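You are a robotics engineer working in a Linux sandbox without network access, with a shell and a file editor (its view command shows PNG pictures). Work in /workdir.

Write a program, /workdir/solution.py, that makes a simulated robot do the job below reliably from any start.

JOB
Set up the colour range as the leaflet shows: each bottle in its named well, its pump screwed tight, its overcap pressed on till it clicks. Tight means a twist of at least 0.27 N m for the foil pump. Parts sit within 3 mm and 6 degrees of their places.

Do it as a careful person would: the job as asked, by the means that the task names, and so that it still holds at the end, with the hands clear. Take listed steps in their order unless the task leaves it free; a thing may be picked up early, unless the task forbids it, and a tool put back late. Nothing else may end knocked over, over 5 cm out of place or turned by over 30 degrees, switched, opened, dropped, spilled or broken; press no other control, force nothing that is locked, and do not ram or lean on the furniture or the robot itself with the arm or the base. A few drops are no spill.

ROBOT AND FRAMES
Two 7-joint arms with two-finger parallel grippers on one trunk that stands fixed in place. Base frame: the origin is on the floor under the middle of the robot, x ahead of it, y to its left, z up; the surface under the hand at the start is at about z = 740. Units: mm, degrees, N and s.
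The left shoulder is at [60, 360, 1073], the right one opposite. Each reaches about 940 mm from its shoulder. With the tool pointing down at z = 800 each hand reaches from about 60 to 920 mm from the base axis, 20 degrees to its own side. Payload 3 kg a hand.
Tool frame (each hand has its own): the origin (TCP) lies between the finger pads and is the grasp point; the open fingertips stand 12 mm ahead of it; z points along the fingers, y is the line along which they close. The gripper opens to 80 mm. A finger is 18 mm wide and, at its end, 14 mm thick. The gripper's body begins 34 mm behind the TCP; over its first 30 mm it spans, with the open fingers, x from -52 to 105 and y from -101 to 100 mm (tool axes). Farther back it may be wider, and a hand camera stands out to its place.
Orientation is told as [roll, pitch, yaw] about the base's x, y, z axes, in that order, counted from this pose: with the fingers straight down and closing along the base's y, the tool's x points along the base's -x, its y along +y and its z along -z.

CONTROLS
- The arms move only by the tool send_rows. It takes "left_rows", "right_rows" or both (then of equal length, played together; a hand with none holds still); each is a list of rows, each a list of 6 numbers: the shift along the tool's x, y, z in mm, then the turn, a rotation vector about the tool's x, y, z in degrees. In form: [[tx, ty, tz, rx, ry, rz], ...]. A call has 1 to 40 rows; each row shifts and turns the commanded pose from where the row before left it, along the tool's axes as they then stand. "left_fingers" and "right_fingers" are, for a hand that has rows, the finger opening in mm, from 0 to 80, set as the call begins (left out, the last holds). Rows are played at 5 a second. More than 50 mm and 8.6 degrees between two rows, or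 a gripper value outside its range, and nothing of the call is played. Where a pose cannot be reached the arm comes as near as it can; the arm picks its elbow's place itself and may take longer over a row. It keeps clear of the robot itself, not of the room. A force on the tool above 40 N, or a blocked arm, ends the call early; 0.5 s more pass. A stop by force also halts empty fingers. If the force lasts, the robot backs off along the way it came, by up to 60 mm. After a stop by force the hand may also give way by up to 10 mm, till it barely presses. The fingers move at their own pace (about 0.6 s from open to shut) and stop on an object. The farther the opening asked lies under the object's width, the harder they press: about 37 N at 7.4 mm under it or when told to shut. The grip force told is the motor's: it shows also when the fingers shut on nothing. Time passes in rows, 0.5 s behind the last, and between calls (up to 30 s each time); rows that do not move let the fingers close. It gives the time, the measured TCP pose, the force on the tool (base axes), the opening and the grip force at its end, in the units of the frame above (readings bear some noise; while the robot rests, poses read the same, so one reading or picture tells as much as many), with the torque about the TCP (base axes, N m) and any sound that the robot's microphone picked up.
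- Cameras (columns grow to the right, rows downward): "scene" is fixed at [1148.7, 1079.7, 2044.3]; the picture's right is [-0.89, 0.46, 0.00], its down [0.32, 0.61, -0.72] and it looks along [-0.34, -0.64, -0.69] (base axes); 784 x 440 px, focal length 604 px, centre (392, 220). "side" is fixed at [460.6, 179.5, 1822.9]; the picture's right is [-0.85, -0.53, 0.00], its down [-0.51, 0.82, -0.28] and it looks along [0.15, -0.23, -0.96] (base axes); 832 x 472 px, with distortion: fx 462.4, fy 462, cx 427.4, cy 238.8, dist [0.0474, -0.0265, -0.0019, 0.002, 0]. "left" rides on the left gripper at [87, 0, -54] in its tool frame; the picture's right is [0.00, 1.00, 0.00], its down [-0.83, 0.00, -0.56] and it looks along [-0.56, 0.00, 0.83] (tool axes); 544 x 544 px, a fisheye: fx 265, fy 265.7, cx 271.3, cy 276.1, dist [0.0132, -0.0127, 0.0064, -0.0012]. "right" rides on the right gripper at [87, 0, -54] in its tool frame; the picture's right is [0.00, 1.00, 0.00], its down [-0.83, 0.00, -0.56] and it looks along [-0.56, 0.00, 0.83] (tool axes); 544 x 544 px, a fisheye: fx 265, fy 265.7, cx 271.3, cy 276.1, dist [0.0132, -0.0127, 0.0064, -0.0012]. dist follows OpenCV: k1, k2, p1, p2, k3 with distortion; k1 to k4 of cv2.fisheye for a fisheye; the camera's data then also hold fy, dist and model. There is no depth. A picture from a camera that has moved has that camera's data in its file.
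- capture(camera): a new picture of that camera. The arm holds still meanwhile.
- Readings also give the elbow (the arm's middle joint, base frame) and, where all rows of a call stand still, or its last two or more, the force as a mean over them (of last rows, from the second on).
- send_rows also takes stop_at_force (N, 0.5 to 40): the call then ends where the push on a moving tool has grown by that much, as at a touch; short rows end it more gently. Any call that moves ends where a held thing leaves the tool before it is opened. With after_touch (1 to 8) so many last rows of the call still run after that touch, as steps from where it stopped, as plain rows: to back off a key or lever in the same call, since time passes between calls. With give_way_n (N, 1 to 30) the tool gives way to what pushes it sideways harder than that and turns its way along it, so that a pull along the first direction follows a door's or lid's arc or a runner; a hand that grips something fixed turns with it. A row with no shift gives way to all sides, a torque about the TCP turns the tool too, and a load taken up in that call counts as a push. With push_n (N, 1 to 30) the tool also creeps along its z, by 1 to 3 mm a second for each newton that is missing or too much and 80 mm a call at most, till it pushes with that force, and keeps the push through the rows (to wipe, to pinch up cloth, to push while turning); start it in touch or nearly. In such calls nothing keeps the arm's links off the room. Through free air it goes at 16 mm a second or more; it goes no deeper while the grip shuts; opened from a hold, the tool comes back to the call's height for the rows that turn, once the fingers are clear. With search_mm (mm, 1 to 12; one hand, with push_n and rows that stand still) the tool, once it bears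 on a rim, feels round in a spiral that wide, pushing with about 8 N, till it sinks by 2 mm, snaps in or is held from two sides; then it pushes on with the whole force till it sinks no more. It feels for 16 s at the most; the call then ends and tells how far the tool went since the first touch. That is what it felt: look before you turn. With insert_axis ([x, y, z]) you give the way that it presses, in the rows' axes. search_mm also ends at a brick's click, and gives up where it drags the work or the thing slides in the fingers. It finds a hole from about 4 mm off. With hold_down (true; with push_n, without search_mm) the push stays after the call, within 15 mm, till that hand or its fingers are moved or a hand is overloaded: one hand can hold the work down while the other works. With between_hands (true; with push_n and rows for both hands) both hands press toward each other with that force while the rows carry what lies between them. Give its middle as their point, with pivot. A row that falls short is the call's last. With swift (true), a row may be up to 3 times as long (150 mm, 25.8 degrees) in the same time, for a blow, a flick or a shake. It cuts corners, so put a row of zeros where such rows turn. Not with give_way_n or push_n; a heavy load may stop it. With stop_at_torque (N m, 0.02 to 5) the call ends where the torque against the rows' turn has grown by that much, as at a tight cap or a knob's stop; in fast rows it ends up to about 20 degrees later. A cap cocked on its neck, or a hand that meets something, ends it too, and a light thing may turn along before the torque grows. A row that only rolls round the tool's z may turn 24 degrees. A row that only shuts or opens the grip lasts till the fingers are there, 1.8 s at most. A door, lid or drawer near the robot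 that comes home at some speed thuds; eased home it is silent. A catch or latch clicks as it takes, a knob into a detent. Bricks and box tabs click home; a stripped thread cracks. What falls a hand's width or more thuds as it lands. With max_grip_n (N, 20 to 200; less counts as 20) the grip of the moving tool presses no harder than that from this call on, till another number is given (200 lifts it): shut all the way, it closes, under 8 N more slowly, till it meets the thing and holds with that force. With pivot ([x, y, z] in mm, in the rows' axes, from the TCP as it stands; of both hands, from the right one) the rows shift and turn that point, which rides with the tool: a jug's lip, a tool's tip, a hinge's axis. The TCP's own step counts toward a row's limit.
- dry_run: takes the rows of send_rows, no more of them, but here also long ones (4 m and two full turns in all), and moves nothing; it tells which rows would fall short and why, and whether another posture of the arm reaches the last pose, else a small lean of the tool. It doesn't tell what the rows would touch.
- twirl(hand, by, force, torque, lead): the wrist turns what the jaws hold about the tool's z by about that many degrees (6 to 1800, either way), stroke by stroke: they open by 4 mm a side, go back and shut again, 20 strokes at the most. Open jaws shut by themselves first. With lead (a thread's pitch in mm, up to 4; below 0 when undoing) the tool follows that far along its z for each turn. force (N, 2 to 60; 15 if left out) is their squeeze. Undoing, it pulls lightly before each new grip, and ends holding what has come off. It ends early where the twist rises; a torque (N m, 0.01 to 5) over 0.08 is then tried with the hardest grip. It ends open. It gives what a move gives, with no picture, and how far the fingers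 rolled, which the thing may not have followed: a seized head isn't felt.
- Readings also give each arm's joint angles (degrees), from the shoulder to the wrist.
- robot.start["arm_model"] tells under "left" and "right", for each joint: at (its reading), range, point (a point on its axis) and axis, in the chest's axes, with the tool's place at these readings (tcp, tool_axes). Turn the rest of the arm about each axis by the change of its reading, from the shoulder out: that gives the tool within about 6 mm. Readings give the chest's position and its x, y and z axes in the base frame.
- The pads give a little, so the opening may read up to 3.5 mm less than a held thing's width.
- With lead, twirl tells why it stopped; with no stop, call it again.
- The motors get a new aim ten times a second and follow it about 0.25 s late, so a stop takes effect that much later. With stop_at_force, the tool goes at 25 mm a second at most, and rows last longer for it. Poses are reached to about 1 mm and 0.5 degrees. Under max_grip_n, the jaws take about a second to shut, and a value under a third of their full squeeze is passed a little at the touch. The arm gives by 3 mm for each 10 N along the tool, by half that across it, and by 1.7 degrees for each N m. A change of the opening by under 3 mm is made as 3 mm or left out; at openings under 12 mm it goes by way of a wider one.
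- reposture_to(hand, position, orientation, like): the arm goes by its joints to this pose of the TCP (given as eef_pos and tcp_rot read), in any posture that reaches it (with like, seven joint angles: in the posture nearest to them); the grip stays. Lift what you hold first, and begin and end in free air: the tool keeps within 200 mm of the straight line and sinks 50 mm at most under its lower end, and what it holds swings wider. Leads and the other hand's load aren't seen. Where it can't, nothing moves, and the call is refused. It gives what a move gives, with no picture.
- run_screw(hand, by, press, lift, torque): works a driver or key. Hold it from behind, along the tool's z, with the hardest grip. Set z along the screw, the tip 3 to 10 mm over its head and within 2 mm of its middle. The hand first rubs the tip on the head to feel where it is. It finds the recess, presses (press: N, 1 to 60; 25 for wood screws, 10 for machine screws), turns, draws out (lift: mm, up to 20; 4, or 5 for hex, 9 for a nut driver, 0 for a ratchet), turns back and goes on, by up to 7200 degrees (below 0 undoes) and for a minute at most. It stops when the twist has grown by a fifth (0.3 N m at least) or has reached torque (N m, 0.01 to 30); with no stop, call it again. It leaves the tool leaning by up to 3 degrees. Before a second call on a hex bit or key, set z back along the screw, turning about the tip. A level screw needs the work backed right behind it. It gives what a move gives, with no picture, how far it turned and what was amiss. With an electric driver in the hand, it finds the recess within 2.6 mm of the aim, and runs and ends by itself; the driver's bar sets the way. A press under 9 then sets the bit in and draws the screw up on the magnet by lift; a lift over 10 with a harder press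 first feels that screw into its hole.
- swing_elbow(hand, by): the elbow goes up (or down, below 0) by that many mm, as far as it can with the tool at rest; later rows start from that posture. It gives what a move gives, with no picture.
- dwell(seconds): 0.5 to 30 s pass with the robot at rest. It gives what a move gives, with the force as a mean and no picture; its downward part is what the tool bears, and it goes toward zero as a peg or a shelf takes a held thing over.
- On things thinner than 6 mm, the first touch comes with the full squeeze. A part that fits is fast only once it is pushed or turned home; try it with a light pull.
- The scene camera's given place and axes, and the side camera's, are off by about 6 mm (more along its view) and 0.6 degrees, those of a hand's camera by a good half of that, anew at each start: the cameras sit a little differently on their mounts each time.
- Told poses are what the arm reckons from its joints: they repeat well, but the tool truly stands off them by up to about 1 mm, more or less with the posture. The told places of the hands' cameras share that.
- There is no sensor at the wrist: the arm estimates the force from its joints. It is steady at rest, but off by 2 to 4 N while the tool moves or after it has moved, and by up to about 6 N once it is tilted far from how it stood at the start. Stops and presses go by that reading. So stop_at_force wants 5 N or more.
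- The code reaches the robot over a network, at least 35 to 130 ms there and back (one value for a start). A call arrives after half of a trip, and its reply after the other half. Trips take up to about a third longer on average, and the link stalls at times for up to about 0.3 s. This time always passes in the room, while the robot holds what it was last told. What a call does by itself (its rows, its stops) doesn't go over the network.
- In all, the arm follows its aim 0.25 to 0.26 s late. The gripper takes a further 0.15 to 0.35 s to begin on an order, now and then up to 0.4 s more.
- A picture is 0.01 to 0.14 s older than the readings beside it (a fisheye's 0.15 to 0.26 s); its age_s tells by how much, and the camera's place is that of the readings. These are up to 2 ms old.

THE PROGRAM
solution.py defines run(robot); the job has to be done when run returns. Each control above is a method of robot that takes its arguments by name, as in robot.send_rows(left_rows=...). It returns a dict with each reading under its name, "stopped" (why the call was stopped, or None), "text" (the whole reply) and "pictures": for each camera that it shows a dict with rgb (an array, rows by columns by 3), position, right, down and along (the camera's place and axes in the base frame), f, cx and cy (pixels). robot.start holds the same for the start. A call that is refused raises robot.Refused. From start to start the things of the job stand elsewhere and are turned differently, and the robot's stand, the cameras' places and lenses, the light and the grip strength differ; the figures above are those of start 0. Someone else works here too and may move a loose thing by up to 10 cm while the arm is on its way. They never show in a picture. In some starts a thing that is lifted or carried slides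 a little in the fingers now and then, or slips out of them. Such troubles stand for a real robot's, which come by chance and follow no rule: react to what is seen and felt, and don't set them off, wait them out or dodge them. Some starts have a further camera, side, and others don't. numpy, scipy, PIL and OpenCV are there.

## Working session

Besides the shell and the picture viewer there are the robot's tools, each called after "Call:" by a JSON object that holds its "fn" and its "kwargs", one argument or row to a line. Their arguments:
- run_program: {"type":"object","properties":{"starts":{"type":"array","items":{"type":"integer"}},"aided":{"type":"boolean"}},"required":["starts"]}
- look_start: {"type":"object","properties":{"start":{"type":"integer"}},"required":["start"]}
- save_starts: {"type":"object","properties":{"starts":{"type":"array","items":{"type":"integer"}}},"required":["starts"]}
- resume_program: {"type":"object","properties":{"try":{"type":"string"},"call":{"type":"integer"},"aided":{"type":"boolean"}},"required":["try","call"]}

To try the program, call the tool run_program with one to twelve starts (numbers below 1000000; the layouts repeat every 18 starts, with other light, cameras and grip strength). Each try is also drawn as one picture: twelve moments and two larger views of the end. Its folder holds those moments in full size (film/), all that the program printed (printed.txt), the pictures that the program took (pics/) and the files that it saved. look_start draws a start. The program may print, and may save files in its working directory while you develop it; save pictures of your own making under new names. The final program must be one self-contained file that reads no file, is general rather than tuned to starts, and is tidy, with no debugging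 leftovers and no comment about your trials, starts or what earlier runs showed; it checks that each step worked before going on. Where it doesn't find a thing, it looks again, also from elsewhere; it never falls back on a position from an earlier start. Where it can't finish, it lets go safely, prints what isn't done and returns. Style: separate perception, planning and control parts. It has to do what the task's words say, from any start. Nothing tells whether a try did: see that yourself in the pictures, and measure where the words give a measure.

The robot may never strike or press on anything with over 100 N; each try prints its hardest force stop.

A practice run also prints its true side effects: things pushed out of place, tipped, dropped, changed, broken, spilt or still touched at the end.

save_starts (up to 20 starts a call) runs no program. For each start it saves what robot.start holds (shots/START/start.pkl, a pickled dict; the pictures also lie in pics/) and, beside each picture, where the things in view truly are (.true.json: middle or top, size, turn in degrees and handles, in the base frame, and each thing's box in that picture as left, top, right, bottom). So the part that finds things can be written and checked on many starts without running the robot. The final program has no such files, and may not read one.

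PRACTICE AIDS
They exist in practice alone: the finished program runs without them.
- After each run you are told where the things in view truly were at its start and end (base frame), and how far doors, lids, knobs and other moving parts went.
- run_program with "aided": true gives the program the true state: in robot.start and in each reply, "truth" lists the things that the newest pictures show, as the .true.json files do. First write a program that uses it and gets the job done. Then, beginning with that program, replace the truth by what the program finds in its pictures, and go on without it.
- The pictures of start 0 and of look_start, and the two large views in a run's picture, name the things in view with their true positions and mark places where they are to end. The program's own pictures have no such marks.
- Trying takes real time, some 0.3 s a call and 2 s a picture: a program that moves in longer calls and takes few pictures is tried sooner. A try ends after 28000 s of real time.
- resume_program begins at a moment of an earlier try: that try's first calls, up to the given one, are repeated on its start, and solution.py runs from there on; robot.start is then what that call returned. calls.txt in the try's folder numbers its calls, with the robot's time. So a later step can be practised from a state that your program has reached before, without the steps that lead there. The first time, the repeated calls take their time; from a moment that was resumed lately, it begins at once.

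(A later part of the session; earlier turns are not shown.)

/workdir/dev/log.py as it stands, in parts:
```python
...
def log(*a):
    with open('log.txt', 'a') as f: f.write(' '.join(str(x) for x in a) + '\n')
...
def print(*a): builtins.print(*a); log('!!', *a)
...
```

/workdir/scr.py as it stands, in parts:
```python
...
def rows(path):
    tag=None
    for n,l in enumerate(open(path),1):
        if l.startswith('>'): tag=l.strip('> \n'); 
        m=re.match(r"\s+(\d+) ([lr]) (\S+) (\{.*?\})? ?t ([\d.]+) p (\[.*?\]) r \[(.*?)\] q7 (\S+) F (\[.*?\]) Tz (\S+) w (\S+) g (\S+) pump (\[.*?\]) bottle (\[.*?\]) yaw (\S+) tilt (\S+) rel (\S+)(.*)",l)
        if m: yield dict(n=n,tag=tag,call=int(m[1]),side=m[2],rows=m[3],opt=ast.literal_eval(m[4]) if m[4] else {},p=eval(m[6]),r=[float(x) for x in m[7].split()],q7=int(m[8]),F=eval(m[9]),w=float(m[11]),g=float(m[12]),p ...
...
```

```bash
cd /workdir && sed -n 930,946p runs/028_start7/log.txt | cut -c1-260; grep -n "find\|stopped\|heard" runs/028_start7/log.txt | cut -c1-200 | tail -32;  grep -n "stopped\|heard" runs/028_start0/log.txt runs/028_start4/log.txt | sed -E 's/true-err.*tilt//; s/pump \[.*rel//' | cut -c1-250
```

```text
   pic 126 right
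   987 r 10  t 1408.5 p [518.6, -220.4, 955.3] r [  0.   9. -70.] q7 79 F [-4.2, 1.1, -0.7] Tz 0.12 w 41.1 g 0.1  
   pic 127 right
   refit pump@[489.3, -230.0, 887.0]ax[0.0, 0.0, 1.0] moved [1.3, -3.2, 0.0] q -0.03 true-err [-116.7, -72.0, -2.0] tilt 0 yaw 39.0
   refit pump@[487.0, -280.3, 887.0]ax[0.0, 0.0, 1.0] moved [-1.2, -3.6, 0.0] q -0.03 true-err [-119.0, -122.3, -2.0] tilt 0 yaw 39.0
   refit pump@[482.6, -323.8, 887.0]ax[0.0, 0.0, 1.0] moved [-5.8, 3.0, 0.0] q -0.02 true-err [-123.4, -165.8, -2.0] tilt 0 yaw 39.0
   refit pump@[482.5, -374.0, 887.0]ax[0.0, 0.0, 1.0] moved [-6.2, 2.8, 0.0] q -0.03 true-err [-123.5, -216.0, -2.0] tilt 0 yaw 39.0
   refit pump@[487.7, -420.2, 887.0]ax[0.0, 0.0, 1.0] moved [-1.2, 6.5, 0.0] q -0.04 true-err [-118.3, -262.2, -2.0] tilt 0 yaw 39.0
   find pump True 22 [([538.9, -681.4], 0.19), ([377.5, -142.2], 0.12), ([394.5, 433.3], 0.1)]
   991 r 13  t 1428.3 p [377.4, -405.1, 1162.3] r [ 8.  0. -7.] q7 29 F [-3.2, 1.2, -0.7] Tz 0.16 w 41.1 g 0.1  ['the right forearm leant on something, up to 71 N', 'hardest press of base, trunk or arm so far: 70 N', 'stopped in row 13 (right hand): the arm wa
!! the right arm did not get through: stopped in row 13 (right hand): the arm was blocked (forearm on something outside); the commanded pose is now the measured one; trying anew
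> fit_pump white
   993 r 3  t 1429.8 p [329.9, -429.4, 1190.3] r [-0. -0.  0.] q7 22 F [-0.8, 1.3, -1.2] Tz 0.04 w 41.1 g 0.0  ['hardest press of base, trunk or arm so far: 70 N']
   995 l 19  t 1434.4 p [536.5, 23.8, 972.3] r [ -0.  -9. -20.] q7 12 F [0.4, 0.6, 0.2] Tz 0.04 w 37.1 g 0.1  ['hardest press of base, trunk or arm so far: 70 N']
   996 dwell ['hardest press of base, trunk or arm so far: 70 N']
   pic 128 left
   999 l 5  t 1437.5 p [666.5, -20.2, 966.1] r [-0.  4.  0.] q7 20 F [0.3, 1.3, 1.4] Tz -0.02 w 37.1 g 0.2  ['hardest press of base, trunk or arm so far: 70 N']
564:   584 r 4 {'force': 7.0} t 844.9 p [605.6, -157.7, 896.8] r [ -0.   0. 135.] q7 -122 F [-0.3, -0.8, -1.1] Tz 0.16 w 25.9 g 41.8 true-err [-0.6, 0.6, -0.0] tilt 0 yaw -120.0 ["stopped in row 2 (ri
595:   611 r 8  t 889.5 p [605.5, -93.7, 886.5] r [   0.    1. -101.] q7 118 F [-3.9, 3.0, 5.1] Tz 0.06 w 25.9 g 40.7 pump [606.0, -93.0, 834.0] bottle [606.0, -93.0] yaw -150.0 tilt 0 rel 83.0 ['stop
608:   624 r 8  t 910.3 p [606.4, -92.4, 884.0] r [   0.    1. -109.] q7 119 F [-1.7, 2.7, 5.4] Tz 0.08 w 26.4 g 41.4 pump [606.0, -93.0, 833.0] bottle [606.0, -93.0] yaw -146.0 tilt 1 rel 211.0 ['sto
620:   636 r 8  t 929.9 p [606.1, -91.9, 882.9] r [   0.    0. -115.] q7 119 F [-2.3, 4.8, 2.8] Tz 0.23 w 26.0 g 42.0 pump [606.0, -93.0, 832.0] bottle [606.0, -93.0] yaw -146.0 tilt 0 rel 342.0 ['sto
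634:   650 r 6  t 953.4 p [604.4, -94.1, 881.6] r [   0.    1. -118.] q7 118 F [-3.1, 1.7, 5.2] Tz 0.0 w 26.4 g 41.4 pump [605.0, -94.0, 831.0] bottle [606.0, -94.0] yaw -150.0 tilt 1 rel 111.0 ['righ
645:   661 r 8 {'torque': 0.3} t 971.9 p [605.5, -93.1, 881.9] r [-0. -1. -1.] q7 13 F [-3.3, 0.2, 4.0] Tz -0.02 w 26.4 g 41.7 pump [607.0, -93.0, 831.0] bottle [606.0, -93.0] yaw -153.0 tilt 1 rel 12
673:   688 r 8  t 1004.7 p [604.2, -159.2, 886.5] r [   0.    1. -137.] q7 119 F [-1.3, 1.8, 8.2] Tz 0.13 w 26.2 g 41.3 pump [606.0, -158.0, 834.0] bottle [606.0, -158.0] yaw 36.0 tilt 1 rel 195.0 ['s
716:   731 r 7  t 1074.0 p [604.6, -160.9, 882.8] r [   0.    0. -142.] q7 118 F [-3.7, -0.4, 0.7] Tz 0.04 w 26.8 g 42.2 pump [605.0, -160.0, 832.0] bottle [605.0, -159.0] yaw 25.0 tilt 2 rel 253.0 ['
726:   741 r 8 {'torque': 0.3} t 1092.2 p [606.8, -157.7, 881.8] r [  0.   0. -50.] q7 27 F [-5.4, 0.4, 3.3] Tz -0.09 w 26.1 g 41.5 pump [608.0, -158.0, 831.0] bottle [608.0, -158.0] yaw 19.0 tilt 0 r
827:   845 l 4 {'force': 7.0} t 1242.0 p [606.3, 97.2, 928.5] r [  0.   0. -90.] q7 -68 F [1.3, -1.2, 2.1] Tz 0.12 w 0.5 g 0.1  ["stopped in row 4 (left hand): the force on the tool changed by as much
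830:   848 l 2  t 1245.1 p [606.4, 98.1, 926.4] r [  1.  -0. -90.] q7 -68 F [1.6, 0.4, 20.7] Tz 0.08 w 0.5 g 0.0  ['heard: snap']
863:   880 l 5 {'force': 7.0} t 1287.1 p [494.6, 303.8, 766.5] r [  0.  46. -45.] q7 -24 F [1.6, -1.7, 1.5] Tz 0.15 w 22.1 g 17.3 true-err [-0.7, 0.1, -1.3] tilt 91 yaw -51.0 ["stopped in row 5 (left 
881:   find pump True 4 [([541.4, -191.4], 0.12), ([553.7, -30.3], 0.07), ([726.8, -77.4], 0.07)]
909:   find pump True 11 [([394.5, 433.3], 0.1), ([381.4, -316.9], 0.1), ([457.6, -214.7], 0.09)]
938:   find pump True 22 [([538.9, -681.4], 0.19), ([377.5, -142.2], 0.12), ([394.5, 433.3], 0.1)]
939:   991 r 13  t 1428.3 p [377.4, -405.1, 1162.3] r [ 8.  0. -7.] q7 29 F [-3.2, 1.2, -0.7] Tz 0.16 w 41.1 g 0.1  ['the right forearm leant on something, up to 71 N', 'hardest press of base, trunk o
940:!! the right arm did not get through: stopped in row 13 (right hand): the arm was blocked (forearm on something outside); the commanded pose is now the measured one; trying anew
981:   find pump True 11 [([381.9, -326.1], 0.11), ([735.8, -143.5], 0.1), ([464.4, 424.2], 0.09)]
1021:   find pump True 22 [([663.0, -680.8], 0.14), ([535.0, -470.6], 0.12), ([378.0, -149.8], 0.12)]
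1061:   find pump True 33 [([663.0, -680.8], 0.14), ([534.3, -471.0], 0.12), ([515.1, -675.2], 0.09)]
1101:   find pump True 44 [([721.4, -681.3], 0.2), ([783.7, -681.0], 0.19), ([535.6, -681.3], 0.15)]
1135:   1196 r 8 {'force': 7.0} t 1722.3 p [606.9, -33.0, 915.7] r [ -0. -45. 120.] q7 -133 F [-2.4, 2.0, -0.4] Tz -0.03 w 22.1 g 16.8 true-err [-0.8, -0.3, 0.7] tilt 0 yaw -60.0 ['hardest press of ba
1136:   1197 r 4 {'force': 7.0} t 1723.4 p [607.2, -33.1, 915.5] r [ -0. -45. 120.] q7 -133 F [-1.9, 1.7, 0.7] Tz 0.05 w 22.1 g 16.7 true-err [-0.5, -0.4, 0.5] tilt 1 yaw -60.0 ['hardest press of base
1155:   1213 r 3  t 1747.6 p [605.2, -27.7, 925.8] r [ -0.  -0. 105.] q7 -89 F [-1.9, 0.8, 19.0] Tz 0.17 w 0.2 g 0.0  ['heard: snap', 'hardest press of base, trunk or arm so far: 70 N']
1184:   1237 r 9 {'force': 7.0} t 1783.0 p [604.0, -97.3, 927.2] r [ -0. -45.  75.] q7 -122 F [-5.6, 2.1, -0.9] Tz -0.59 w 22.2 g 17.5 true-err [-0.6, -1.0, 0.9] tilt 1 yaw -105.0 ['hardest press of b
1185:   1238 r 6 {'force': 7.0} t 1784.4 p [604.4, -97.4, 916.2] r [ -0. -45.  75.] q7 -123 F [-2.1, 1.7, -1.0] Tz -0.11 w 22.1 g 16.9 true-err [-1.2, -0.1, -0.1] tilt 0 yaw -105.0 ['hardest press of 
1186:   1239 r 4 {'force': 7.0} t 1785.5 p [604.1, -97.7, 915.8] r [ -0. -45.  75.] q7 -123 F [-4.3, 2.6, -0.8] Tz -0.31 w 22.1 g 16.2 true-err [-0.5, -0.4, 0.5] tilt 1 yaw -105.0 ['hardest press of b
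1190:   1242 r 3 {'force': 7.0} t 1796.0 p [602.1, -96.9, 910.2] r [ -0. -45.  65.] q7 -122 F [-1.5, 2.0, 1.1] Tz 0.13 w 22.1 g 16.4 true-err [-1.5, 0.1, 2.9] tilt 0 yaw -115.0 ['hardest press of base
1191:   1243 r 3 {'force': 7.0} t 1797.2 p [602.3, -97.0, 910.2] r [ -0. -45.  65.] q7 -123 F [-3.2, 1.8, 0.2] Tz -0.14 w 22.1 g 16.4 true-err [-1.3, 0.0, 2.9] tilt 0 yaw -115.0 ['hardest press of bas
1204:   1254 r 4  t 1809.3 p [607.0, -91.7, 925.8] r [-0. -0. 90.] q7 -80 F [-1.6, 1.9, 14.1] Tz 0.14 w 0.0 g 24.5  ['heard: snap', 'hardest press of base, trunk or arm so far: 70 N']
1247:   1290 l 4 {'force': 7.0} t 1860.4 p [606.5, -157.9, 928.4] r [  -0.   -0. -120.] q7 -92 F [2.5, 0.5, 2.5] Tz -0.06 w 0.0 g 27.0  ['hardest press of base, trunk or arm so far: 70 N', "stopped in
1249:   1292 l 2  t 1862.5 p [606.9, -157.7, 926.8] r [   0.   -0. -120.] q7 -92 F [1.4, 1.3, 13.9] Tz -0.04 w 0.0 g 26.7  ['heard: snap', 'hardest press of base, trunk or arm so far: 70 N']
runs/028_start0/log.txt:115:   155 r 5 {'force': 7.0} t 209.3 p [579.7, 130.9, 869.9] r [ -0.   0. 165.] q7 -118 F [1.9, -0.5, 0.9] Tz 0.32 w 22.6 g 36.8  0 yaw 41.0 ["stopped in row 5 (right hand): the force on the tool changed by as much as was ask
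runs/028_start0/log.txt:141:   181 l 5 {'force': 7.0} t 253.0 p [640.1, 280.5, 869.1] r [ 0.  0. 45.] q7 67 F [-0.1, -1.1, 0.0] Tz 0.1 w 22.0 g 35.9  0 yaw 41.0 ["stopped in row 5 (left hand): the force on the tool changed by as much as was asked; th
runs/028_start0/log.txt:209:   253 l 5 {'force': 7.0} t 363.4 p [820.1, 341.1, 870.3] r [  -0.   15. -105.] q7 -89 F [0.8, -3.2, 1.4] Tz 0.08 w 21.4 g 37.1  0 yaw -177.0 ["stopped in row 5 (left hand): the force on the tool changed by as much as was 
runs/028_start0/log.txt:264:   306 l 7 {'force': 7.0} t 437.2 p [755.6, 33.9, 878.3] r [  0. -15. -45.] q7 -21 F [-1.6, -0.8, 0.8] Tz 0.14 w 21.7 g 37.0  0 yaw 152.0 ["stopped in row 7 (left hand): the force on the tool changed by as much as was aske
runs/028_start0/log.txt:383:   421 l 27 {'force': 7.0} t 596.7 p [757.3, 97.4, 900.0] r [ -0. -15.  -0.] q7 12 F [-1.0, -1.5, 1.5] Tz 0.07 w 26.0 g 36.2  0 yaw -45.0 ["stopped in row 26 (left hand): the force on the tool changed by as much as was ask
runs/028_start0/log.txt:384:   422 l 4 {'force': 7.0} t 597.8 p [756.6, 96.9, 899.5] r [  0. -15.   0.] q7 13 F [-0.6, -1.9, 0.8] Tz 0.09 w 26.0 g 36.4  0 yaw -45.0 ["stopped in row 3 (left hand): the force on the tool changed by as much as was asked
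runs/028_start0/log.txt:439:   475 l 8 {'torque': 0.3} t 681.1 p [756.3, 97.6, 883.0] r [ 0. -0. 77.] q7 86 F [-2.2, -0.6, 4.7] Tz -0.01 w 26.4 g 35.5  229.0 ['stopped in row 3 (left hand): the torque grew by the amount asked; the commanded pose is n
runs/028_start0/log.txt:477:   513 r 27 {'force': 7.0} t 736.9 p [756.9, 35.7, 889.0] r [  0.  15. 180.] q7 -138 F [-0.2, 3.9, 1.3] Tz 0.05 w 26.7 g 36.0  0 yaw -30.0 ["stopped in row 27 (right hand): the force on the tool changed by as much as was a
runs/028_start0/log.txt:528:   563 l 8 {'torque': 0.3} t 814.0 p [756.4, 33.9, 882.8] r [-1.  0. 76.] q7 102 F [-2.0, -0.1, 4.2] Tz 0.13 w 26.0 g 36.9  356.0 ['stopped in row 2 (left hand): the torque grew by the amount asked; the commanded pose is n
runs/028_start0/log.txt:565:   600 r 27 {'force': 7.0} t 867.1 p [756.2, -28.6, 888.1] r [ -0.   0. 150.] q7 -122 F [-0.7, -0.5, 2.2] Tz 0.25 w 26.7 g 36.3  0 yaw -30.0 ["stopped in row 27 (right hand): the force on the tool changed by as much as was
runs/028_start0/log.txt:586:   619 r 7  t 892.9 p [756.1, -30.0, 886.8] r [  -0.    1. -110.] q7 119 F [-0.2, 2.0, 5.5] Tz 0.08 w 26.0 g 36.5  212.0 ['right hand out of reach, approached as far as the arm can: row 3 (row 3: joint 7 at its end (1 is a
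runs/028_start0/log.txt:600:   633 r 7  t 914.0 p [756.2, -31.8, 881.6] r [   0.    1. -114.] q7 119 F [0.3, 4.3, 3.9] Tz -0.02 w 26.7 g 35.2  338.0 ['right hand out of reach, approached as far as the arm can: row 3 (row 3: joint 7 at its end (1 is a
runs/028_start0/log.txt:613:   646 r 7  t 934.4 p [757.7, -31.6, 881.7] r [   0.    1. -117.] q7 118 F [0.4, 3.6, 4.0] Tz 0.06 w 26.7 g 36.6  309.0 ['right hand out of reach, approached as far as the arm can: row 3 (row 3: joint 7 at its end (1 is at
runs/028_start0/log.txt:686:   719 r 8 {'torque': 0.3} t 1048.8 p [755.5, -28.1, 878.5] r [ 1.  0. 25.] q7 -22 F [-2.1, -0.3, 4.9] Tz 0.08 w 26.4 g 36.1  266.0 ['stopped in row 3 (right hand): the torque grew by the amount asked; the commanded pose i
runs/028_start0/log.txt:1110:   1308 l 8 {'force': 7.0} t 1886.3 p [755.6, 101.1, 929.9] r [  0. -52. -75.] q7 -115 F [1.0, 2.4, 2.4] Tz -0.11 w 22.6 g 17.4  180 yaw 92.0 ["stopped in row 4 (left hand): the force on the tool changed by as much as was
runs/028_start0/log.txt:1111:   1309 l 7 {'force': 7.0} t 1887.4 p [755.7, 100.2, 929.9] r [  0. -52. -75.] q7 -116 F [1.0, 3.0, 2.0] Tz -0.13 w 22.6 g 17.9  180 yaw 92.0 ["stopped in row 3 (left hand): the force on the tool changed by as much as was
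runs/028_start0/log.txt:1114:   1312 l 7 {'force': 7.0} t 1890.0 p [757.1, 100.8, 930.0] r [ -0. -52. -75.] q7 -115 F [1.8, 1.4, 1.7] Tz -0.13 w 22.6 g 17.5  180 yaw 92.0 ["stopped in row 3 (left hand): the force on the tool changed by as much as was
runs/028_start0/log.txt:1115:   1313 l 7 {'force': 7.0} t 1891.3 p [757.4, 101.0, 930.0] r [ -0. -52. -75.] q7 -114 F [1.0, 1.1, 2.5] Tz -0.14 w 22.6 g 17.3  180 yaw 92.0 ["stopped in row 3 (left hand): the force on the tool changed by as much as was
runs/028_start0/log.txt:1118:   1316 l 7 {'force': 7.0} t 1894.0 p [755.0, 103.3, 929.9] r [  0. -52. -75.] q7 -115 F [0.9, 0.7, 2.2] Tz 0.0 w 22.6 g 18.1  180 yaw 92.0 ["stopped in row 3 (left hand): the force on the tool changed by as much as was a
runs/028_start0/log.txt:1119:   1317 l 7 {'force': 7.0} t 1895.2 p [755.2, 103.8, 929.9] r [  0. -52. -75.] q7 -115 F [1.2, 1.6, 3.5] Tz -0.04 w 22.6 g 17.6  180 yaw 92.0 ["stopped in row 3 (left hand): the force on the tool changed by as much as was
runs/028_start0/log.txt:1122:   1320 l 7 {'force': 7.0} t 1897.9 p [752.6, 100.9, 930.0] r [  0. -52. -75.] q7 -116 F [2.3, 1.8, 2.2] Tz -0.15 w 22.6 g 17.6  180 yaw 92.0 ["stopped in row 3 (left hand): the force on the tool changed by as much as was
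runs/028_start0/log.txt:1123:   1321 l 7 {'force': 7.0} t 1899.0 p [753.3, 100.8, 930.0] r [  0. -52. -75.] q7 -115 F [1.2, 2.3, 2.4] Tz -0.09 w 22.6 g 17.6  180 yaw 92.0 ["stopped in row 3 (left hand): the force on the tool changed by as much as was
runs/028_start0/log.txt:1126:   1324 l 7 {'force': 7.0} t 1901.6 p [754.5, 98.7, 929.8] r [ -0. -52. -75.] q7 -114 F [0.7, 2.3, 2.2] Tz -0.05 w 22.6 g 17.8  180 yaw 92.0 ["stopped in row 3 (left hand): the force on the tool changed by as much as was 
runs/028_start0/log.txt:1127:   1325 l 7 {'force': 7.0} t 1902.7 p [754.7, 98.5, 929.8] r [ -0. -52. -75.] q7 -114 F [1.4, 2.7, 3.1] Tz -0.06 w 22.6 g 17.3  180 yaw 92.0 ["stopped in row 3 (left hand): the force on the tool changed by as much as was 
runs/028_start0/log.txt:1130:   1328 l 7 {'force': 7.0} t 1905.3 p [758.2, 104.6, 930.0] r [  0. -52. -75.] q7 -115 F [1.8, 1.9, 3.4] Tz -0.05 w 22.6 g 17.7  180 yaw 92.0 ["stopped in row 3 (left hand): the force on the tool changed by as much as was
runs/028_start0/log.txt:1131:   1329 l 7 {'force': 7.0} t 1906.4 p [758.5, 104.5, 930.0] r [  0. -52. -75.] q7 -115 F [2.8, 2.5, 4.0] Tz -0.17 w 22.6 g 17.4  180 yaw 92.0 ["stopped in row 3 (left hand): the force on the tool changed by as much as was
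runs/028_start0/log.txt:1134:   1332 l 7 {'force': 7.0} t 1909.2 p [753.6, 105.6, 929.7] r [  0. -52. -75.] q7 -116 F [1.6, 3.2, 1.7] Tz -0.14 w 22.6 g 18.2  180 yaw 92.0 ["stopped in row 3 (left hand): the force on the tool changed by as much as was
runs/028_start0/log.txt:1135:   1333 l 7 {'force': 7.0} t 1910.3 p [754.0, 105.6, 929.7] r [  0. -52. -75.] q7 -116 F [1.4, 2.4, 1.9] Tz -0.11 w 22.6 g 17.5  180 yaw 92.0 ["stopped in row 3 (left hand): the force on the tool changed by as much as was
runs/028_start0/log.txt:1138:   1336 l 7 {'force': 7.0} t 1913.1 p [750.5, 102.2, 929.9] r [  0. -52. -75.] q7 -116 F [0.1, 3.0, 2.9] Tz 0.05 w 22.6 g 18.1  180 yaw 92.0 ["stopped in row 3 (left hand): the force on the tool changed by as much as was 
runs/028_start0/log.txt:1139:   1337 l 7 {'force': 7.0} t 1914.2 p [750.6, 102.4, 929.8] r [  0. -52. -75.] q7 -116 F [-0.5, 3.0, 5.1] Tz 0.02 w 22.6 g 17.4  180 yaw 92.0 ["stopped in row 3 (left hand): the force on the tool changed by as much as was
runs/028_start0/log.txt:1142:   1340 l 7 {'force': 7.0} t 1917.0 p [751.1, 97.0, 929.9] r [  0. -52. -75.] q7 -115 F [0.2, 2.8, 3.7] Tz 0.06 w 22.6 g 17.7  180 yaw 92.0 ["stopped in row 3 (left hand): the force on the tool changed by as much as was a
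runs/028_start0/log.txt:1143:   1341 l 7 {'force': 7.0} t 1918.0 p [751.4, 97.2, 929.9] r [ -0. -52. -75.] q7 -115 F [1.7, 2.0, 4.5] Tz -0.07 w 22.6 g 18.0  180 yaw 92.0 ["stopped in row 3 (left hand): the force on the tool changed by as much as was 
runs/028_start0/log.txt:1146:   1344 l 7 {'force': 7.0} t 1920.8 p [756.5, 96.1, 930.1] r [ -0. -52. -75.] q7 -114 F [0.6, 3.1, 5.1] Tz 0.0 w 22.6 g 18.0  180 yaw 92.0 ["stopped in row 3 (left hand): the force on the tool changed by as much as was as
runs/028_start0/log.txt:1147:   1345 l 7 {'force': 7.0} t 1921.9 p [756.9, 96.2, 930.0] r [ -0. -52. -75.] q7 -114 F [1.4, 3.0, 4.2] Tz -0.07 w 22.6 g 17.1  180 yaw 92.0 ["stopped in row 3 (left hand): the force on the tool changed by as much as was 
runs/028_start0/log.txt:1150:   1348 l 7 {'force': 7.0} t 1924.6 p [759.3, 99.7, 930.0] r [ -0. -52. -75.] q7 -114 F [1.3, 3.7, 2.8] Tz -0.09 w 22.6 g 18.2  180 yaw 92.0 ["stopped in row 3 (left hand): the force on the tool changed by as much as was 
runs/028_start0/log.txt:1151:   1349 l 7 {'force': 7.0} t 1925.7 p [759.7, 99.6, 930.0] r [ -0. -52. -75.] q7 -114 F [0.3, 3.3, 3.2] Tz 0.05 w 22.6 g 17.5  180 yaw 92.0 ["stopped in row 3 (left hand): the force on the tool changed by as much as was a
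runs/028_start0/log.txt:1161:   1359 l 5 {'force': 7.0} t 1938.9 p [583.1, 277.5, 766.8] r [ -0.  43. -45.] q7 -32 F [-0.6, -1.0, -1.7] Tz 0.09 w 22.6 g 17.7  85 yaw 27.0 ["stopped in row 4 (left hand): the force on the tool changed by as much as was
runs/028_start0/log.txt:1162:   1360 l 3 {'force': 7.0} t 1939.9 p [584.2, 276.9, 766.7] r [ -0.  43. -45.] q7 -32 F [-1.1, -0.7, -2.2] Tz 0.1 w 22.6 g 17.1  86 yaw 27.0 ["stopped in row 2 (left hand): the force on the tool changed by as much as was 
runs/028_start4/log.txt:102:   134 l 7 {'force': 7.0} t 178.0 p [655.9, 35.1, 877.0] r [   0.   60. -120.] q7 -47 F [2.2, -2.3, 2.4] Tz -0.01 w 21.8 g 32.8  0 yaw 4.0 ["stopped in row 7 (left hand): the force on the tool changed by as much as was ask
runs/028_start4/log.txt:131:   163 r 7 {'force': 7.0} t 217.6 p [655.3, -29.1, 878.1] r [-0. -0. 60.] q7 -30 F [2.0, 0.2, 3.0] Tz -0.04 w 22.1 g 32.9  0 yaw -32.0 ["stopped in row 7 (right hand): the force on the tool changed by as much as was asked;
runs/028_start4/log.txt:159:   190 r 7 {'force': 7.0} t 250.8 p [654.8, -93.0, 877.7] r [  0.  -0. -60.] q7 76 F [1.9, 0.2, 2.4] Tz -0.02 w 22.7 g 33.7  0 yaw -178.0 ["stopped in row 7 (right hand): the force on the tool changed by as much as was ask
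runs/028_start4/log.txt:187:   217 r 7 {'force': 7.0} t 286.6 p [655.7, -156.7, 878.0] r [ 0. -0. 60.] q7 -42 F [0.2, 0.2, 2.2] Tz 0.03 w 22.1 g 34.1  0 yaw 41.0 ["stopped in row 7 (right hand): the force on the tool changed by as much as was asked; 
runs/028_start4/log.txt:217:   246 l 27 {'force': 7.0} t 330.9 p [655.4, 97.5, 897.7] r [   0.   -0. -135.] q7 -109 F [2.4, -0.6, -0.7] Tz 0.02 w 25.9 g 33.4  0 yaw -90.0 ["stopped in row 26 (left hand): the force on the tool changed by as much as wa
runs/028_start4/log.txt:218:   247 l 4 {'force': 7.0} t 332.0 p [656.0, 97.2, 897.4] r [   0.   -0. -135.] q7 -109 F [2.0, -0.7, -0.7] Tz 0.02 w 25.9 g 33.3  0 yaw -90.0 ["stopped in row 3 (left hand): the force on the tool changed by as much as was 
runs/028_start4/log.txt:222:   250 l 4 {'force': 7.0} t 342.7 p [654.1, 98.1, 887.2] r [  0.   0. 145.] q7 -182 F [2.1, -1.1, 0.1] Tz -0.04 w 25.9 g 33.5  0 yaw -170.0 ["stopped in row 4 (left hand): the force on the tool changed by as much as was as
runs/028_start4/log.txt:286:   313 l 8 {'torque': 0.3} t 441.9 p [656.5, 98.0, 882.9] r [ 0.  0. 74.] q7 92 F [0.4, 0.7, 3.6] Tz -0.2 w 26.2 g 33.2  86.0 ['stopped in row 2 (left hand): the torque grew by the amount asked; the commanded pose is now t
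runs/028_start4/log.txt:323:   350 r 27 {'force': 7.0} t 494.0 p [655.2, 35.2, 898.2] r [  -0.    0. -165.] q7 -166 F [0.2, -0.4, 1.3] Tz -0.11 w 25.9 g 33.4  0 yaw -30.0 ["stopped in row 26 (right hand): the force on the tool changed by as much as w
runs/028_start4/log.txt:324:   351 r 4 {'force': 7.0} t 495.4 p [654.3, 34.7, 888.0] r [  -0.    0. -165.] q7 -166 F [1.2, 1.3, 4.0] Tz -0.08 w 25.9 g 33.3  0 yaw -30.0 ["stopped in row 4 (right hand): the force on the tool changed by as much as was 
runs/028_start4/log.txt:358:   381 r 27 {'force': 7.0} t 538.9 p [656.0, -29.5, 898.2] r [ -0.   0. -30.] q7 71 F [1.1, 1.5, 1.2] Tz -0.16 w 25.9 g 34.2  0 yaw -45.0 ["stopped in row 26 (right hand): the force on the tool changed by as much as was as
runs/028_start4/log.txt:359:   382 r 4 {'force': 7.0} t 540.0 p [656.8, -29.4, 898.3] r [ -0.   0. -30.] q7 71 F [1.1, 0.1, 2.4] Tz -0.16 w 25.9 g 33.8  0 yaw -45.0 ["stopped in row 2 (right hand): the force on the tool changed by as much as was aske
runs/028_start4/log.txt:397:   416 r 27 {'force': 7.0} t 595.0 p [656.1, -92.9, 887.7] r [ -0.   1. -15.] q7 50 F [2.2, 1.2, 3.4] Tz -0.07 w 26.6 g 33.7  0 yaw -15.0 ["stopped in row 27 (right hand): the force on the tool changed by as much as was as
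runs/028_start4/log.txt:471:   488 r 8 {'torque': 0.3} t 692.3 p [656.3, -92.7, 883.6] r [-1. -1. 76.] q7 -36 F [-1.1, 1.4, 5.8] Tz -0.05 w 26.2 g 32.7  17.0 ['stopped in row 2 (right hand): the torque grew by the amount asked; the commanded pose is 
runs/028_start4/log.txt:507:   523 r 27 {'force': 7.0} t 740.7 p [656.3, -158.1, 898.2] r [   0.   -0. -165.] q7 -162 F [0.5, 0.7, 1.5] Tz -0.06 w 25.9 g 33.5  0 yaw -60.0 ["stopped in row 25 (right hand): the force on the tool changed by as much as 
runs/028_start4/log.txt:508:   524 r 4 {'force': 7.0} t 741.8 p [656.8, -157.8, 898.2] r [   0.    0. -165.] q7 -162 F [0.4, 0.4, 0.9] Tz -0.06 w 25.9 g 33.8  0 yaw -60.0 ["stopped in row 3 (right hand): the force on the tool changed by as much as wa
runs/028_start4/log.txt:517:   532 r 5 {'force': 7.0} t 756.3 p [654.5, -156.6, 887.7] r [  0.  -0. 165.] q7 -134 F [0.2, 0.0, 3.3] Tz -0.13 w 25.9 g 34.0  0 yaw -90.0 ["stopped in row 5 (right hand): the force on the tool changed by as much as was a
runs/028_start4/log.txt:593:   607 r 8 {'torque': 0.3} t 855.2 p [655.8, -157.4, 882.8] r [ 0. -0. 76.] q7 -54 F [0.2, -0.1, 3.5] Tz 0.0 w 26.9 g 33.3  291.0 ['stopped in row 3 (right hand): the torque grew by the amount asked; the commanded pose is 
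runs/028_start4/log.txt:624:   635 r 9  t 893.7 p [654.4, -30.0, 883.7] r [   0.    1. -105.] q7 119 F [0.3, 4.3, 7.5] Tz 0.03 w 26.2 g 32.8  359.0 ['stopped in row 7 (right hand): the force on the tool passed its limit at 40 N (the readings are from
runs/028_start4/log.txt:628:   639 r 9  t 898.1 p [656.5, -31.1, 882.0] r [  -0.    2. -113.] q7 119 F [0.0, 1.8, 2.0] Tz -0.09 w 26.2 g 33.1  6.0 ['right hand out of reach, approached as far as the arm can: row 2 (row 2: joint 7 at its end (1 is at 
runs/028_start4/log.txt:640:   651 r 9  t 920.1 p [655.8, -30.3, 881.0] r [   0.    1. -119.] q7 119 F [-0.2, 3.0, 5.8] Tz -0.19 w 26.2 g 32.3  105.0 ['stopped in row 8 (right hand): the force on the tool passed its limit at 52 N (the readings are fr
runs/028_start4/log.txt:645:   656 r 9  t 925.7 p [657.1, -32.6, 880.8] r [   0.    2. -124.] q7 119 F [-1.2, 2.0, 6.9] Tz -0.15 w 26.2 g 32.3  110.0 ['right hand out of reach, approached as far as the arm can: row 1 (row 1: joint 7 at its end (1 is 
runs/028_start4/log.txt:750:   759 r 22  t 1097.1 p [477.4, -515.3, 1186.2] r [ 0. -0. 19.] q7 -81 F [0.2, 0.9, 1.1] Tz -0.06 w 41.3 g 0.0  290.0 ['heard: thud']
runs/028_start4/log.txt:1011:   1074 l 5 {'force': 7.0} t 1545.8 p [479.2, -25.2, 768.1] r [  0.  43. -90.] q7 -29 F [1.8, -2.6, 1.2] Tz 0.0 w 22.1 g 19.6  95 yaw -87.0 ["stopped in row 4 (left hand): the force on the tool changed by as much as was a
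runs/028_start4/log.txt:1012:   1075 l 3 {'force': 7.0} t 1546.9 p [479.3, -25.1, 768.1] r [  0.  43. -90.] q7 -28 F [2.0, -2.6, 0.7] Tz -0.02 w 22.1 g 19.6  95 yaw -87.0 ["stopped in row 2 (left hand): the force on the tool changed by as much as was
```

```bash
cd /workdir; tail -qn1 runs/028_start*/log.txt; cat t13.py; cat lay.py | head -30; ls shots | tr '\n' ' '; sed -n 440,452p runs/028_start0/log.txt | cut -c1-200
```

```text
end; real 2459 pics 230 calls 1365
end; real 2669 pics 230 calls 1428
end; real 2432 pics 186 calls 1297
from data import *
from lay import layout
import json,sys
start=pickle.load(open('shots/0/start.pkl','rb'))
def world_of(s):
    O,B,C=layout(s); w=World(Pose(np.array([O[0],O[1],775.]),np.eye(3)))
    T=json.load(open(f'sv/{s}/truth.json')); w.loose=truth_parts(T)
    w.leaflet=Pose(w.station.outer([150.,LY.get(s,0),-29.5]),turn(UP,0.))
    return w
LY={}
def show(t):
    if t is None: return 'none'
    g=t.grip.held; return f"{t.pick.side[0]} phi {np.degrees(np.arctan2(g.axis[0],-g.axis[2])) if abs(g.axis[1])<.5 else 999:.0f} cost {t.cost:.1f} pick {t.pick.cost:.1f}"
if __name__=='__main__':
  pl=Planner(start)
  for s in map(int,sys.argv[1:]):
    w=world_of(s); H=Handling(pl,w); t0=time.time()
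    final=[p for well in w.wells for p in well.finished()]; R=Relief(w,final)
    print('layout',s,w.station.p[:2],'cap pick costs in final',[round(float(H.pick_cost(c,R)),1) for c in w.all_loose(CAP)])
    out=[]
    for b in w.all_loose(BOTTLE):
        well=w.wells[WELL_NAMES.index(b.colour)]; r=Relief(w,[p for p in w.parts if p is not b]); out.append(show(H.transfer(b,[well.seat(BOTTLE)],r,r)))
    print('  B',out); out=[]
    for i,well in enumerate(w.wells):
        p=w.all_loose(PUMP)[i]; r=Relief(w,[q for q in final+w.all_loose(PUMP) if q is not p and q.shape is not CAP and not(q.shape is PUMP and np.linalg.norm((q.foot-well.floor)[:2])<5)])
        out.append(show(H.transfer(p,[well.finished()[1]],r,r)))
    print('  P',out); out=[]
    for i,well in enumerate(w.wells):
        r2=Relief(w,[q for q in final if q.shape is BOTTLE or np.linalg.norm((q.foot-well.floor)[:2])>5])
        out.append([round(float(t.cost),1) if t else None for t in (H.transfer(c,[well.finished()[2]],Relief(w,final+[q for q in w.all_loose(CAP) if q is not c]),r2) for c in w.all_loose(CAP))])
    print('  C',out,round(time.time()-t0))
from cam import *
def layout(s):
    T=json.load(open(f'sv/{s}/truth.json')); P=[t for t in T if t['name']=='foil pump']; rx,ry,_=P[0]['centre']
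    return np.array([rx+117.3,ry+196.5,0]),[t for t in T if t['name']=='display bottle'],[t for t in T if t['name']=='pump overcap']
if __name__=='__main__':
  ims=[]
  for s in range(18):
    O,B,C=layout(s)
    print(s,O[:2],'B',[(int(b['centre'][0]-O[0]),int(b['centre'][1]-O[1]))+(('L',int(b['yaw'])) if b['tilt']>45 else ()) for b in B],'C',[(int(b['centre'][0]-O[0]),int(b['centre'][1]-O[1])) for b in C])
    c=Cam(loadpic(f'sv/{s}/L4.pkl')); 
    o=c.ortho(O[0]-260,O[0]+420,O[1]-560,O[1]+660,742,res=3.0)
    for y in range(-500,700,100): cv2.line(o,(int((660-y)/3),88),(int((660-y)/3),92),(255,0,0))
    cv2.putText(o,str(s),(5,20),0,0.7,(255,255,0),2); ims.append(o)
  ims+=[ims[0]*0]*2
  Image.fromarray(np.vstack([np.hstack(ims[i:i+4]) for i in range(0,20,4)])).save('v/a.png')
0 1 10 11 12 13 14 15 16 17 2 3 4 5 6 7 8 9    476 l 4  t 682.5 p [756.0, 97.9, 882.7] r [-0.  0. 77.] q7 86 F [-3.3, -0.5, 18.2] Tz 0.0 w 26.4 g 35.7 pump [756.0, 98.0, 830.0] bottle [756.0, 98.0] yaw -56.0 tilt 0 rel 229.0 
   477 l 4  t 683.9 p [756.3, 98.0, 882.5] r [-0.  0. 77.] q7 86 F [-4.9, 0.1, 30.1] Tz -0.01 w 26.4 g 35.8 pump [757.0, 98.0, 830.0] bottle [756.0, 98.0] yaw -56.0 tilt 0 rel 229.0 
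   478 l 2  t 684.8 p [755.9, 97.9, 882.5] r [-0.  0. 77.] q7 86 F [-4.0, -0.5, 33.1] Tz -0.02 w 26.4 g 35.4 pump [756.0, 98.0, 830.0] bottle [756.0, 98.0] yaw -56.0 tilt 0 rel 229.0 
   479 l 5  t 686.4 p [757.1, 97.3, 880.9] r [-1. -0. 37.] q7 49 F [-0.7, -2.0, 30.9] Tz 0.06 w 26.7 g 37.3 pump [756.0, 97.0, 830.0] bottle [756.0, 97.0] yaw -90.0 tilt 0 rel 229.0 
   480 l 2  t 687.4 p [756.2, 97.8, 881.0] r [-1. -1. 37.] q7 48 F [1.4, -2.9, 32.0] Tz 0.0 w 26.7 g 36.6 pump [756.0, 98.0, 830.0] bottle [756.0, 98.0] yaw -90.0 tilt 0 rel 230.0 
   481 l 2  t 688.3 p [755.6, 98.2, 880.9] r [-2. -1. 37.] q7 48 F [2.3, -3.6, 33.3] Tz -0.03 w 26.7 g 36.1 pump [755.0, 98.0, 830.0] bottle [756.0, 98.0] yaw -90.0 tilt 0 rel 230.0 
   482 l 5  t 689.9 p [754.8, 97.2, 880.9] r [-1. -1. -3.] q7 12 F [-0.3, -4.6, 33.7] Tz 0.14 w 26.7 g 36.4 pump [755.0, 98.0, 830.0] bottle [755.0, 97.0] yaw -130.0 tilt 1 rel 229.0 
   483 l 4  t 691.3 p [752.5, 98.8, 881.7] r [-1. -1. -3.] q7 12 F [2.5, -5.0, 5.1] Tz 0.11 w 26.7 g 36.3 pump [753.0, 99.0, 831.0] bottle [753.0, 99.0] yaw -130.0 tilt 2 rel 229.0 
   484 l 2  t 692.2 p [754.7, 98.3, 881.5] r [-1.  0. -3.] q7 12 F [-2.4, -2.7, 4.6] Tz 0.06 w 26.7 g 36.6 pump [755.0, 99.0, 831.0] bottle [755.0, 99.0] yaw -130.0 tilt 1 rel 229.0 
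   485 l 4 {'fingers': 41.0} t 694.0 p [755.3, 99.2, 881.4] r [-0. -0. -3.] q7 12 F [-0.9, -0.3, 4.0] Tz 0.01 w 40.9 g 0.0 pump [755.0, 95.0, 831.0] bottle [755.0, 96.0] yaw -130.0 tilt 3 rel 230.0 
   486 l 4  t 695.4 p [754.5, 99.3, 925.2] r [-0. -0. -3.] q7 12 F [-1.4, -1.5, -0.5] Tz -0.08 w 40.9 g 0.1 pump [756.0, 99.0, 831.0] bottle [756.0, 99.0] yaw -129.0 tilt 0 rel 230.0 
   pic 80 left
   stack black 2 moved [1.8, -0.5] q 0.19 true-err [0.8, -1.0, 0.5] tilt 0 yaw -129.0
```

```bash
cd /workdir && cat > scr2.py <<'E'
from scr import *
for d in sys.argv[1:]:
    segs=[];last=None
    for r in rows(f'runs/{d}/log.txt'):
        if last is None or r['n']-last>8 : segs.append([])
        segs[-1].append(r); last=r['n']
    for s in segs:
        s=[r for r in s if r['w']<30 and r['w']>20]
        if len(s)<5: continue
        rel=0;hand=0;out=[];by=0
        for a,b in zip(s,s[1:]):
            if b['call']-a['call']>1: out.append('|'); continue
            dh=(a['r'][2]-b['r'][2]+60)%360-60; dr=(b['rel']-a['rel']+60)%360-60; hand+=dh; rel+=dr
            if abs(dh)>3: out.append(f"{hand:.0f}/{rel:.0f}{'T' if 'torque' in b['opt'] else ''}{'!' if 'torque grew' in b['more'] else ''}(d{b['p'][2]-b['pump'][2]:.1f})")
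        print(d[4:],s[0]['tag'],s[0]['side'],f"g{s[3]['g']:.0f}",' '.join(out))
E
python scr2.py 028_start7 028_start0 028_start4 | grep -v blue
```

```text
start7 screw black l g41 143/141(d51.4) 286/280(d52.1) | 428/422(d52.4) 571/535(d52.2) | 575/535T!(d52.2) 614/534(d52.6) 654/535(d52.6)
start7 screw white l g41 145/143(d51.8) 291/285(d52.4) | 437/429(d53.0) 582/540(d53.0) | 626/539(d51.9) 666/539(d51.9)
start7 screw amber r g41 107/106(d52.3) 117/118(d52.5) | 223/225(d50.6) 241/247(d51.0) | 348/353(d50.8) 371/378(d50.9) | 412/415T(d50.9) 499/500(d51.1) 505/507(d50.6) | 521/521T!(d50.9) 561/541(d51.1) 600/541(d51.0) | 700/640(d52.5) 705/644(d52.3) | 824/761(d50.8) 848/784(d50.6) | 967/901(d50.1) 989/922(d50.9) | 1030/961T(d51.6) 1128/1056(d51.8) | 1143/1063T!(d50.8) 1183/1068(d51.2) 1223/1069(d51.5)
start0 screw black l g36 143/141(d50.9) 286/281(d51.4) | 428/421(d52.6) 571/531(d52.2) | 576/531T!(d52.0) 616/531(d50.9) 656/531(d50.9)
start0 screw white l g36 150/146(d51.4) 299/295(d50.9) | 449/443(d52.3) 598/534(d51.0) | 641/537(d52.6) 681/538(d52.2)
start4 screw black l g34 143/140(d51.1) 286/282(d51.5) | 430/424(d51.5) 573/530(d51.2) | 614/533T(d51.9) 737/533(d51.3) 860/533(d51.1) | 903/533(d50.8) 943/533(d51.0)
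start4 screw amber r g34 80/79(d51.9) 160/157(d51.9) | 240/235(d52.0) 320/314(d52.4) | 399/392(d52.0) 479/470(d50.9) | 559/533(d52.5) 639/540(d52.6) | 681/540(d53.2) 721/541(d52.5)
start4 screw clear r g34 70/68(d51.4) 140/136(d50.1) | 210/205(d52.5) 280/273(d52.7) | 350/343(d51.5) 420/411(d51.6) | 490/479(d51.2) 560/527(d50.3) | 565/527T!(d51.8) 604/526(d52.4) 644/526(d52.4) | 732/612(d48.7) 740/619(d47.0) | 842/718(d47.0) 847/723(d46.8) | 887/761T(d47.5) 956/828(d46.9) | 996/868T(d46.8) 1101/972(d46.9) 1113/984(d46.6) | 1152/1021T(d46.6) 1257/1124(d47.0) | 1299/1164T(d46.9) 1404/1267(d47.1) 1408/1271(d47.2) | 1449/1309T(d46.7) 1553/1412(d47.2) 1557/1415(d47.1) | 1597/1454T(d46.7) 1702/1559(d47.0) 1706/1561(d47.0)
```

```bash
cd /workdir && sed -n 227,242p runs/028_start7/log.txt | cut -c1-130; cat dev/ins.py | head -30
```

```text
>> screw black
   258 l 1  t 334.7 p [604.1, 98.5, 952.3] r [-0.  0. -0.] q7 19 F [1.1, 1.0, 1.1] Tz 0.06 w 40.9 g 0.1 pump [604.0, 97.0, 835.0] 
   259 l 11 {'fingers': 41.0} t 337.5 p [604.6, 97.2, 952.6] r [ 0.  0. 76.] q7 92 F [1.1, -0.9, 1.2] Tz 0.13 w 40.9 g 0.0 pump [6
   pic 51 left
   stack black 2 moved [0.0, -0.6] q 0.25 true-err [0.1, 0.1, 0.5] tilt 0 yaw -25.0
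   262 l 4  t 340.2 p [604.4, 97.8, 906.7] r [ 0.  0. 76.] q7 89 F [0.9, 0.0, 1.3] Tz 0.19 w 40.9 g 0.0 pump [604.0, 97.0, 835.0] 
   263 l 5 {'force': 7.0} t 341.8 p [604.1, 97.4, 887.4] r [ 0.  0. 76.] q7 88 F [0.7, 1.7, 1.1] Tz 0.12 w 40.9 g 0.1 pump [604.0,
   264 l 4 {'n': 20.0, 'fingers': 0.0} t 344.1 p [604.1, 97.3, 887.4] r [ 0.  0. 76.] q7 88 F [0.6, 1.8, 1.0] Tz 0.14 w 26.9 g 17.
   265 l 4 {'n': 200.0, 'fingers': 0.0} t 345.5 p [604.0, 97.3, 887.5] r [-0. -0. 76.] q7 89 F [1.0, 2.0, 1.1] Tz 0.13 w 26.5 g 41
   266 l 4  t 346.8 p [605.3, 96.6, 887.1] r [ 0. -0. 76.] q7 89 F [-1.6, 3.3, 18.2] Tz 0.11 w 26.5 g 41.3 pump [606.0, 97.0, 835.
   267 l 4  t 348.2 p [605.5, 96.9, 886.8] r [-0.  0. 76.] q7 88 F [-1.2, 2.7, 31.6] Tz 0.06 w 26.5 g 41.4 pump [606.0, 97.0, 835.
   268 l 2  t 349.1 p [605.2, 97.5, 886.9] r [-1.  0. 76.] q7 88 F [-0.1, 0.9, 33.1] Tz 0.08 w 26.5 g 41.1 pump [606.0, 98.0, 835.
   269 l 10  t 351.8 p [605.1, 97.2, 885.4] r [  0.  -1. -67.] q7 -43 F [-0.2, 1.8, 31.6] Tz -0.01 w 26.5 g 41.9 pump [606.0, 97.0
   270 l 2  t 352.8 p [604.8, 97.9, 885.6] r [  0.  -1. -67.] q7 -43 F [0.8, 0.4, 31.9] Tz -0.02 w 26.5 g 41.5 pump [605.0, 98.0, 
   271 l 10  t 355.3 p [604.3, 97.9, 884.1] r [ -0.   1. 150.] q7 -174 F [0.1, 0.3, 31.1] Tz 0.02 w 26.5 g 41.2 pump [605.0, 98.0,
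   272 l 3  t 356.7 p [601.3, 100.3, 885.1] r [  0.   1. 150.] q7 -176 F [3.3, -0.1, 2.9] Tz 0.14 w 26.5 g 41.5 pump [602.0, 100.0
def _run(robot):
    link = Link(robot); hand = Hand(link, 'left')
    class J: pass
    J.arms = J; J.hands = {'left': hand}; DEV['job'] = J
    def pb():
        return near_truth(hand.pose.p - 55 * UP, PUMP), near_truth(hand.pose.p - 75 * UP, BOTTLE)
    def tr():
        p, b = pb()
        return f"d {(np.array(p['centre']) - b['centre']).astype(int).tolist()} pt{p['tilt']} b {np.array(b['centre']).astype(int).tolist()} t{b['tilt']}"
    def note(*a):
        with open('notes.txt', 'a') as f: f.write(' '.join(str(x) for x in (*a, r1(hand.pose.p), np.round(hand._reading('ft_force')).astype(int).tolist(), tr())) + '\n')
    R0 = hand.pose.R
    hand.rest()
    RIM = 898.9
    def centre():
        b = pb()[1]; return np.r_[np.array(b['centre'][:2]) - [0.6, 0], RIM]
    def at(c, d=(0, 0, 0), lean=0.0, az=0.0):
        R = turn(np.cross(UP, heading(az)), float(lean)) @ R0
        return Pose(c + np.array(d) - 16 * UP - 16 * R[:, 2], R)
    def through(poses, step=3.0, sweep=2.5, **o):
        poses = [hand.pose] + poses
        return hand.play(rows_along(Pose(np.array([p.p for p in poses]), np.array([p.R for p in poses])), step, sweep) + [Hand.STILL], **o)
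    def out(c):
        if hand.pose.p[2] < 892:
            hand.shift(-5 * UP); hand.play([[0, 0, 0, 0, 0, -15]] * 6)
            hand.shift(10 * UP)
        hand.shift((RIM + 4 - hand.pose.p[2]) * UP, 4)
        through([at(c, (0, 0, 4))], 8, 7)
        if pb()[1]['centre'][2] > 823: note('STUCK ON'); raise KeyError
    offsets = [(2, 0), (0, -2), (-1.5, 1.5), (1, 2.5), (-2.5, -1), (0.8, 0.8)]
```

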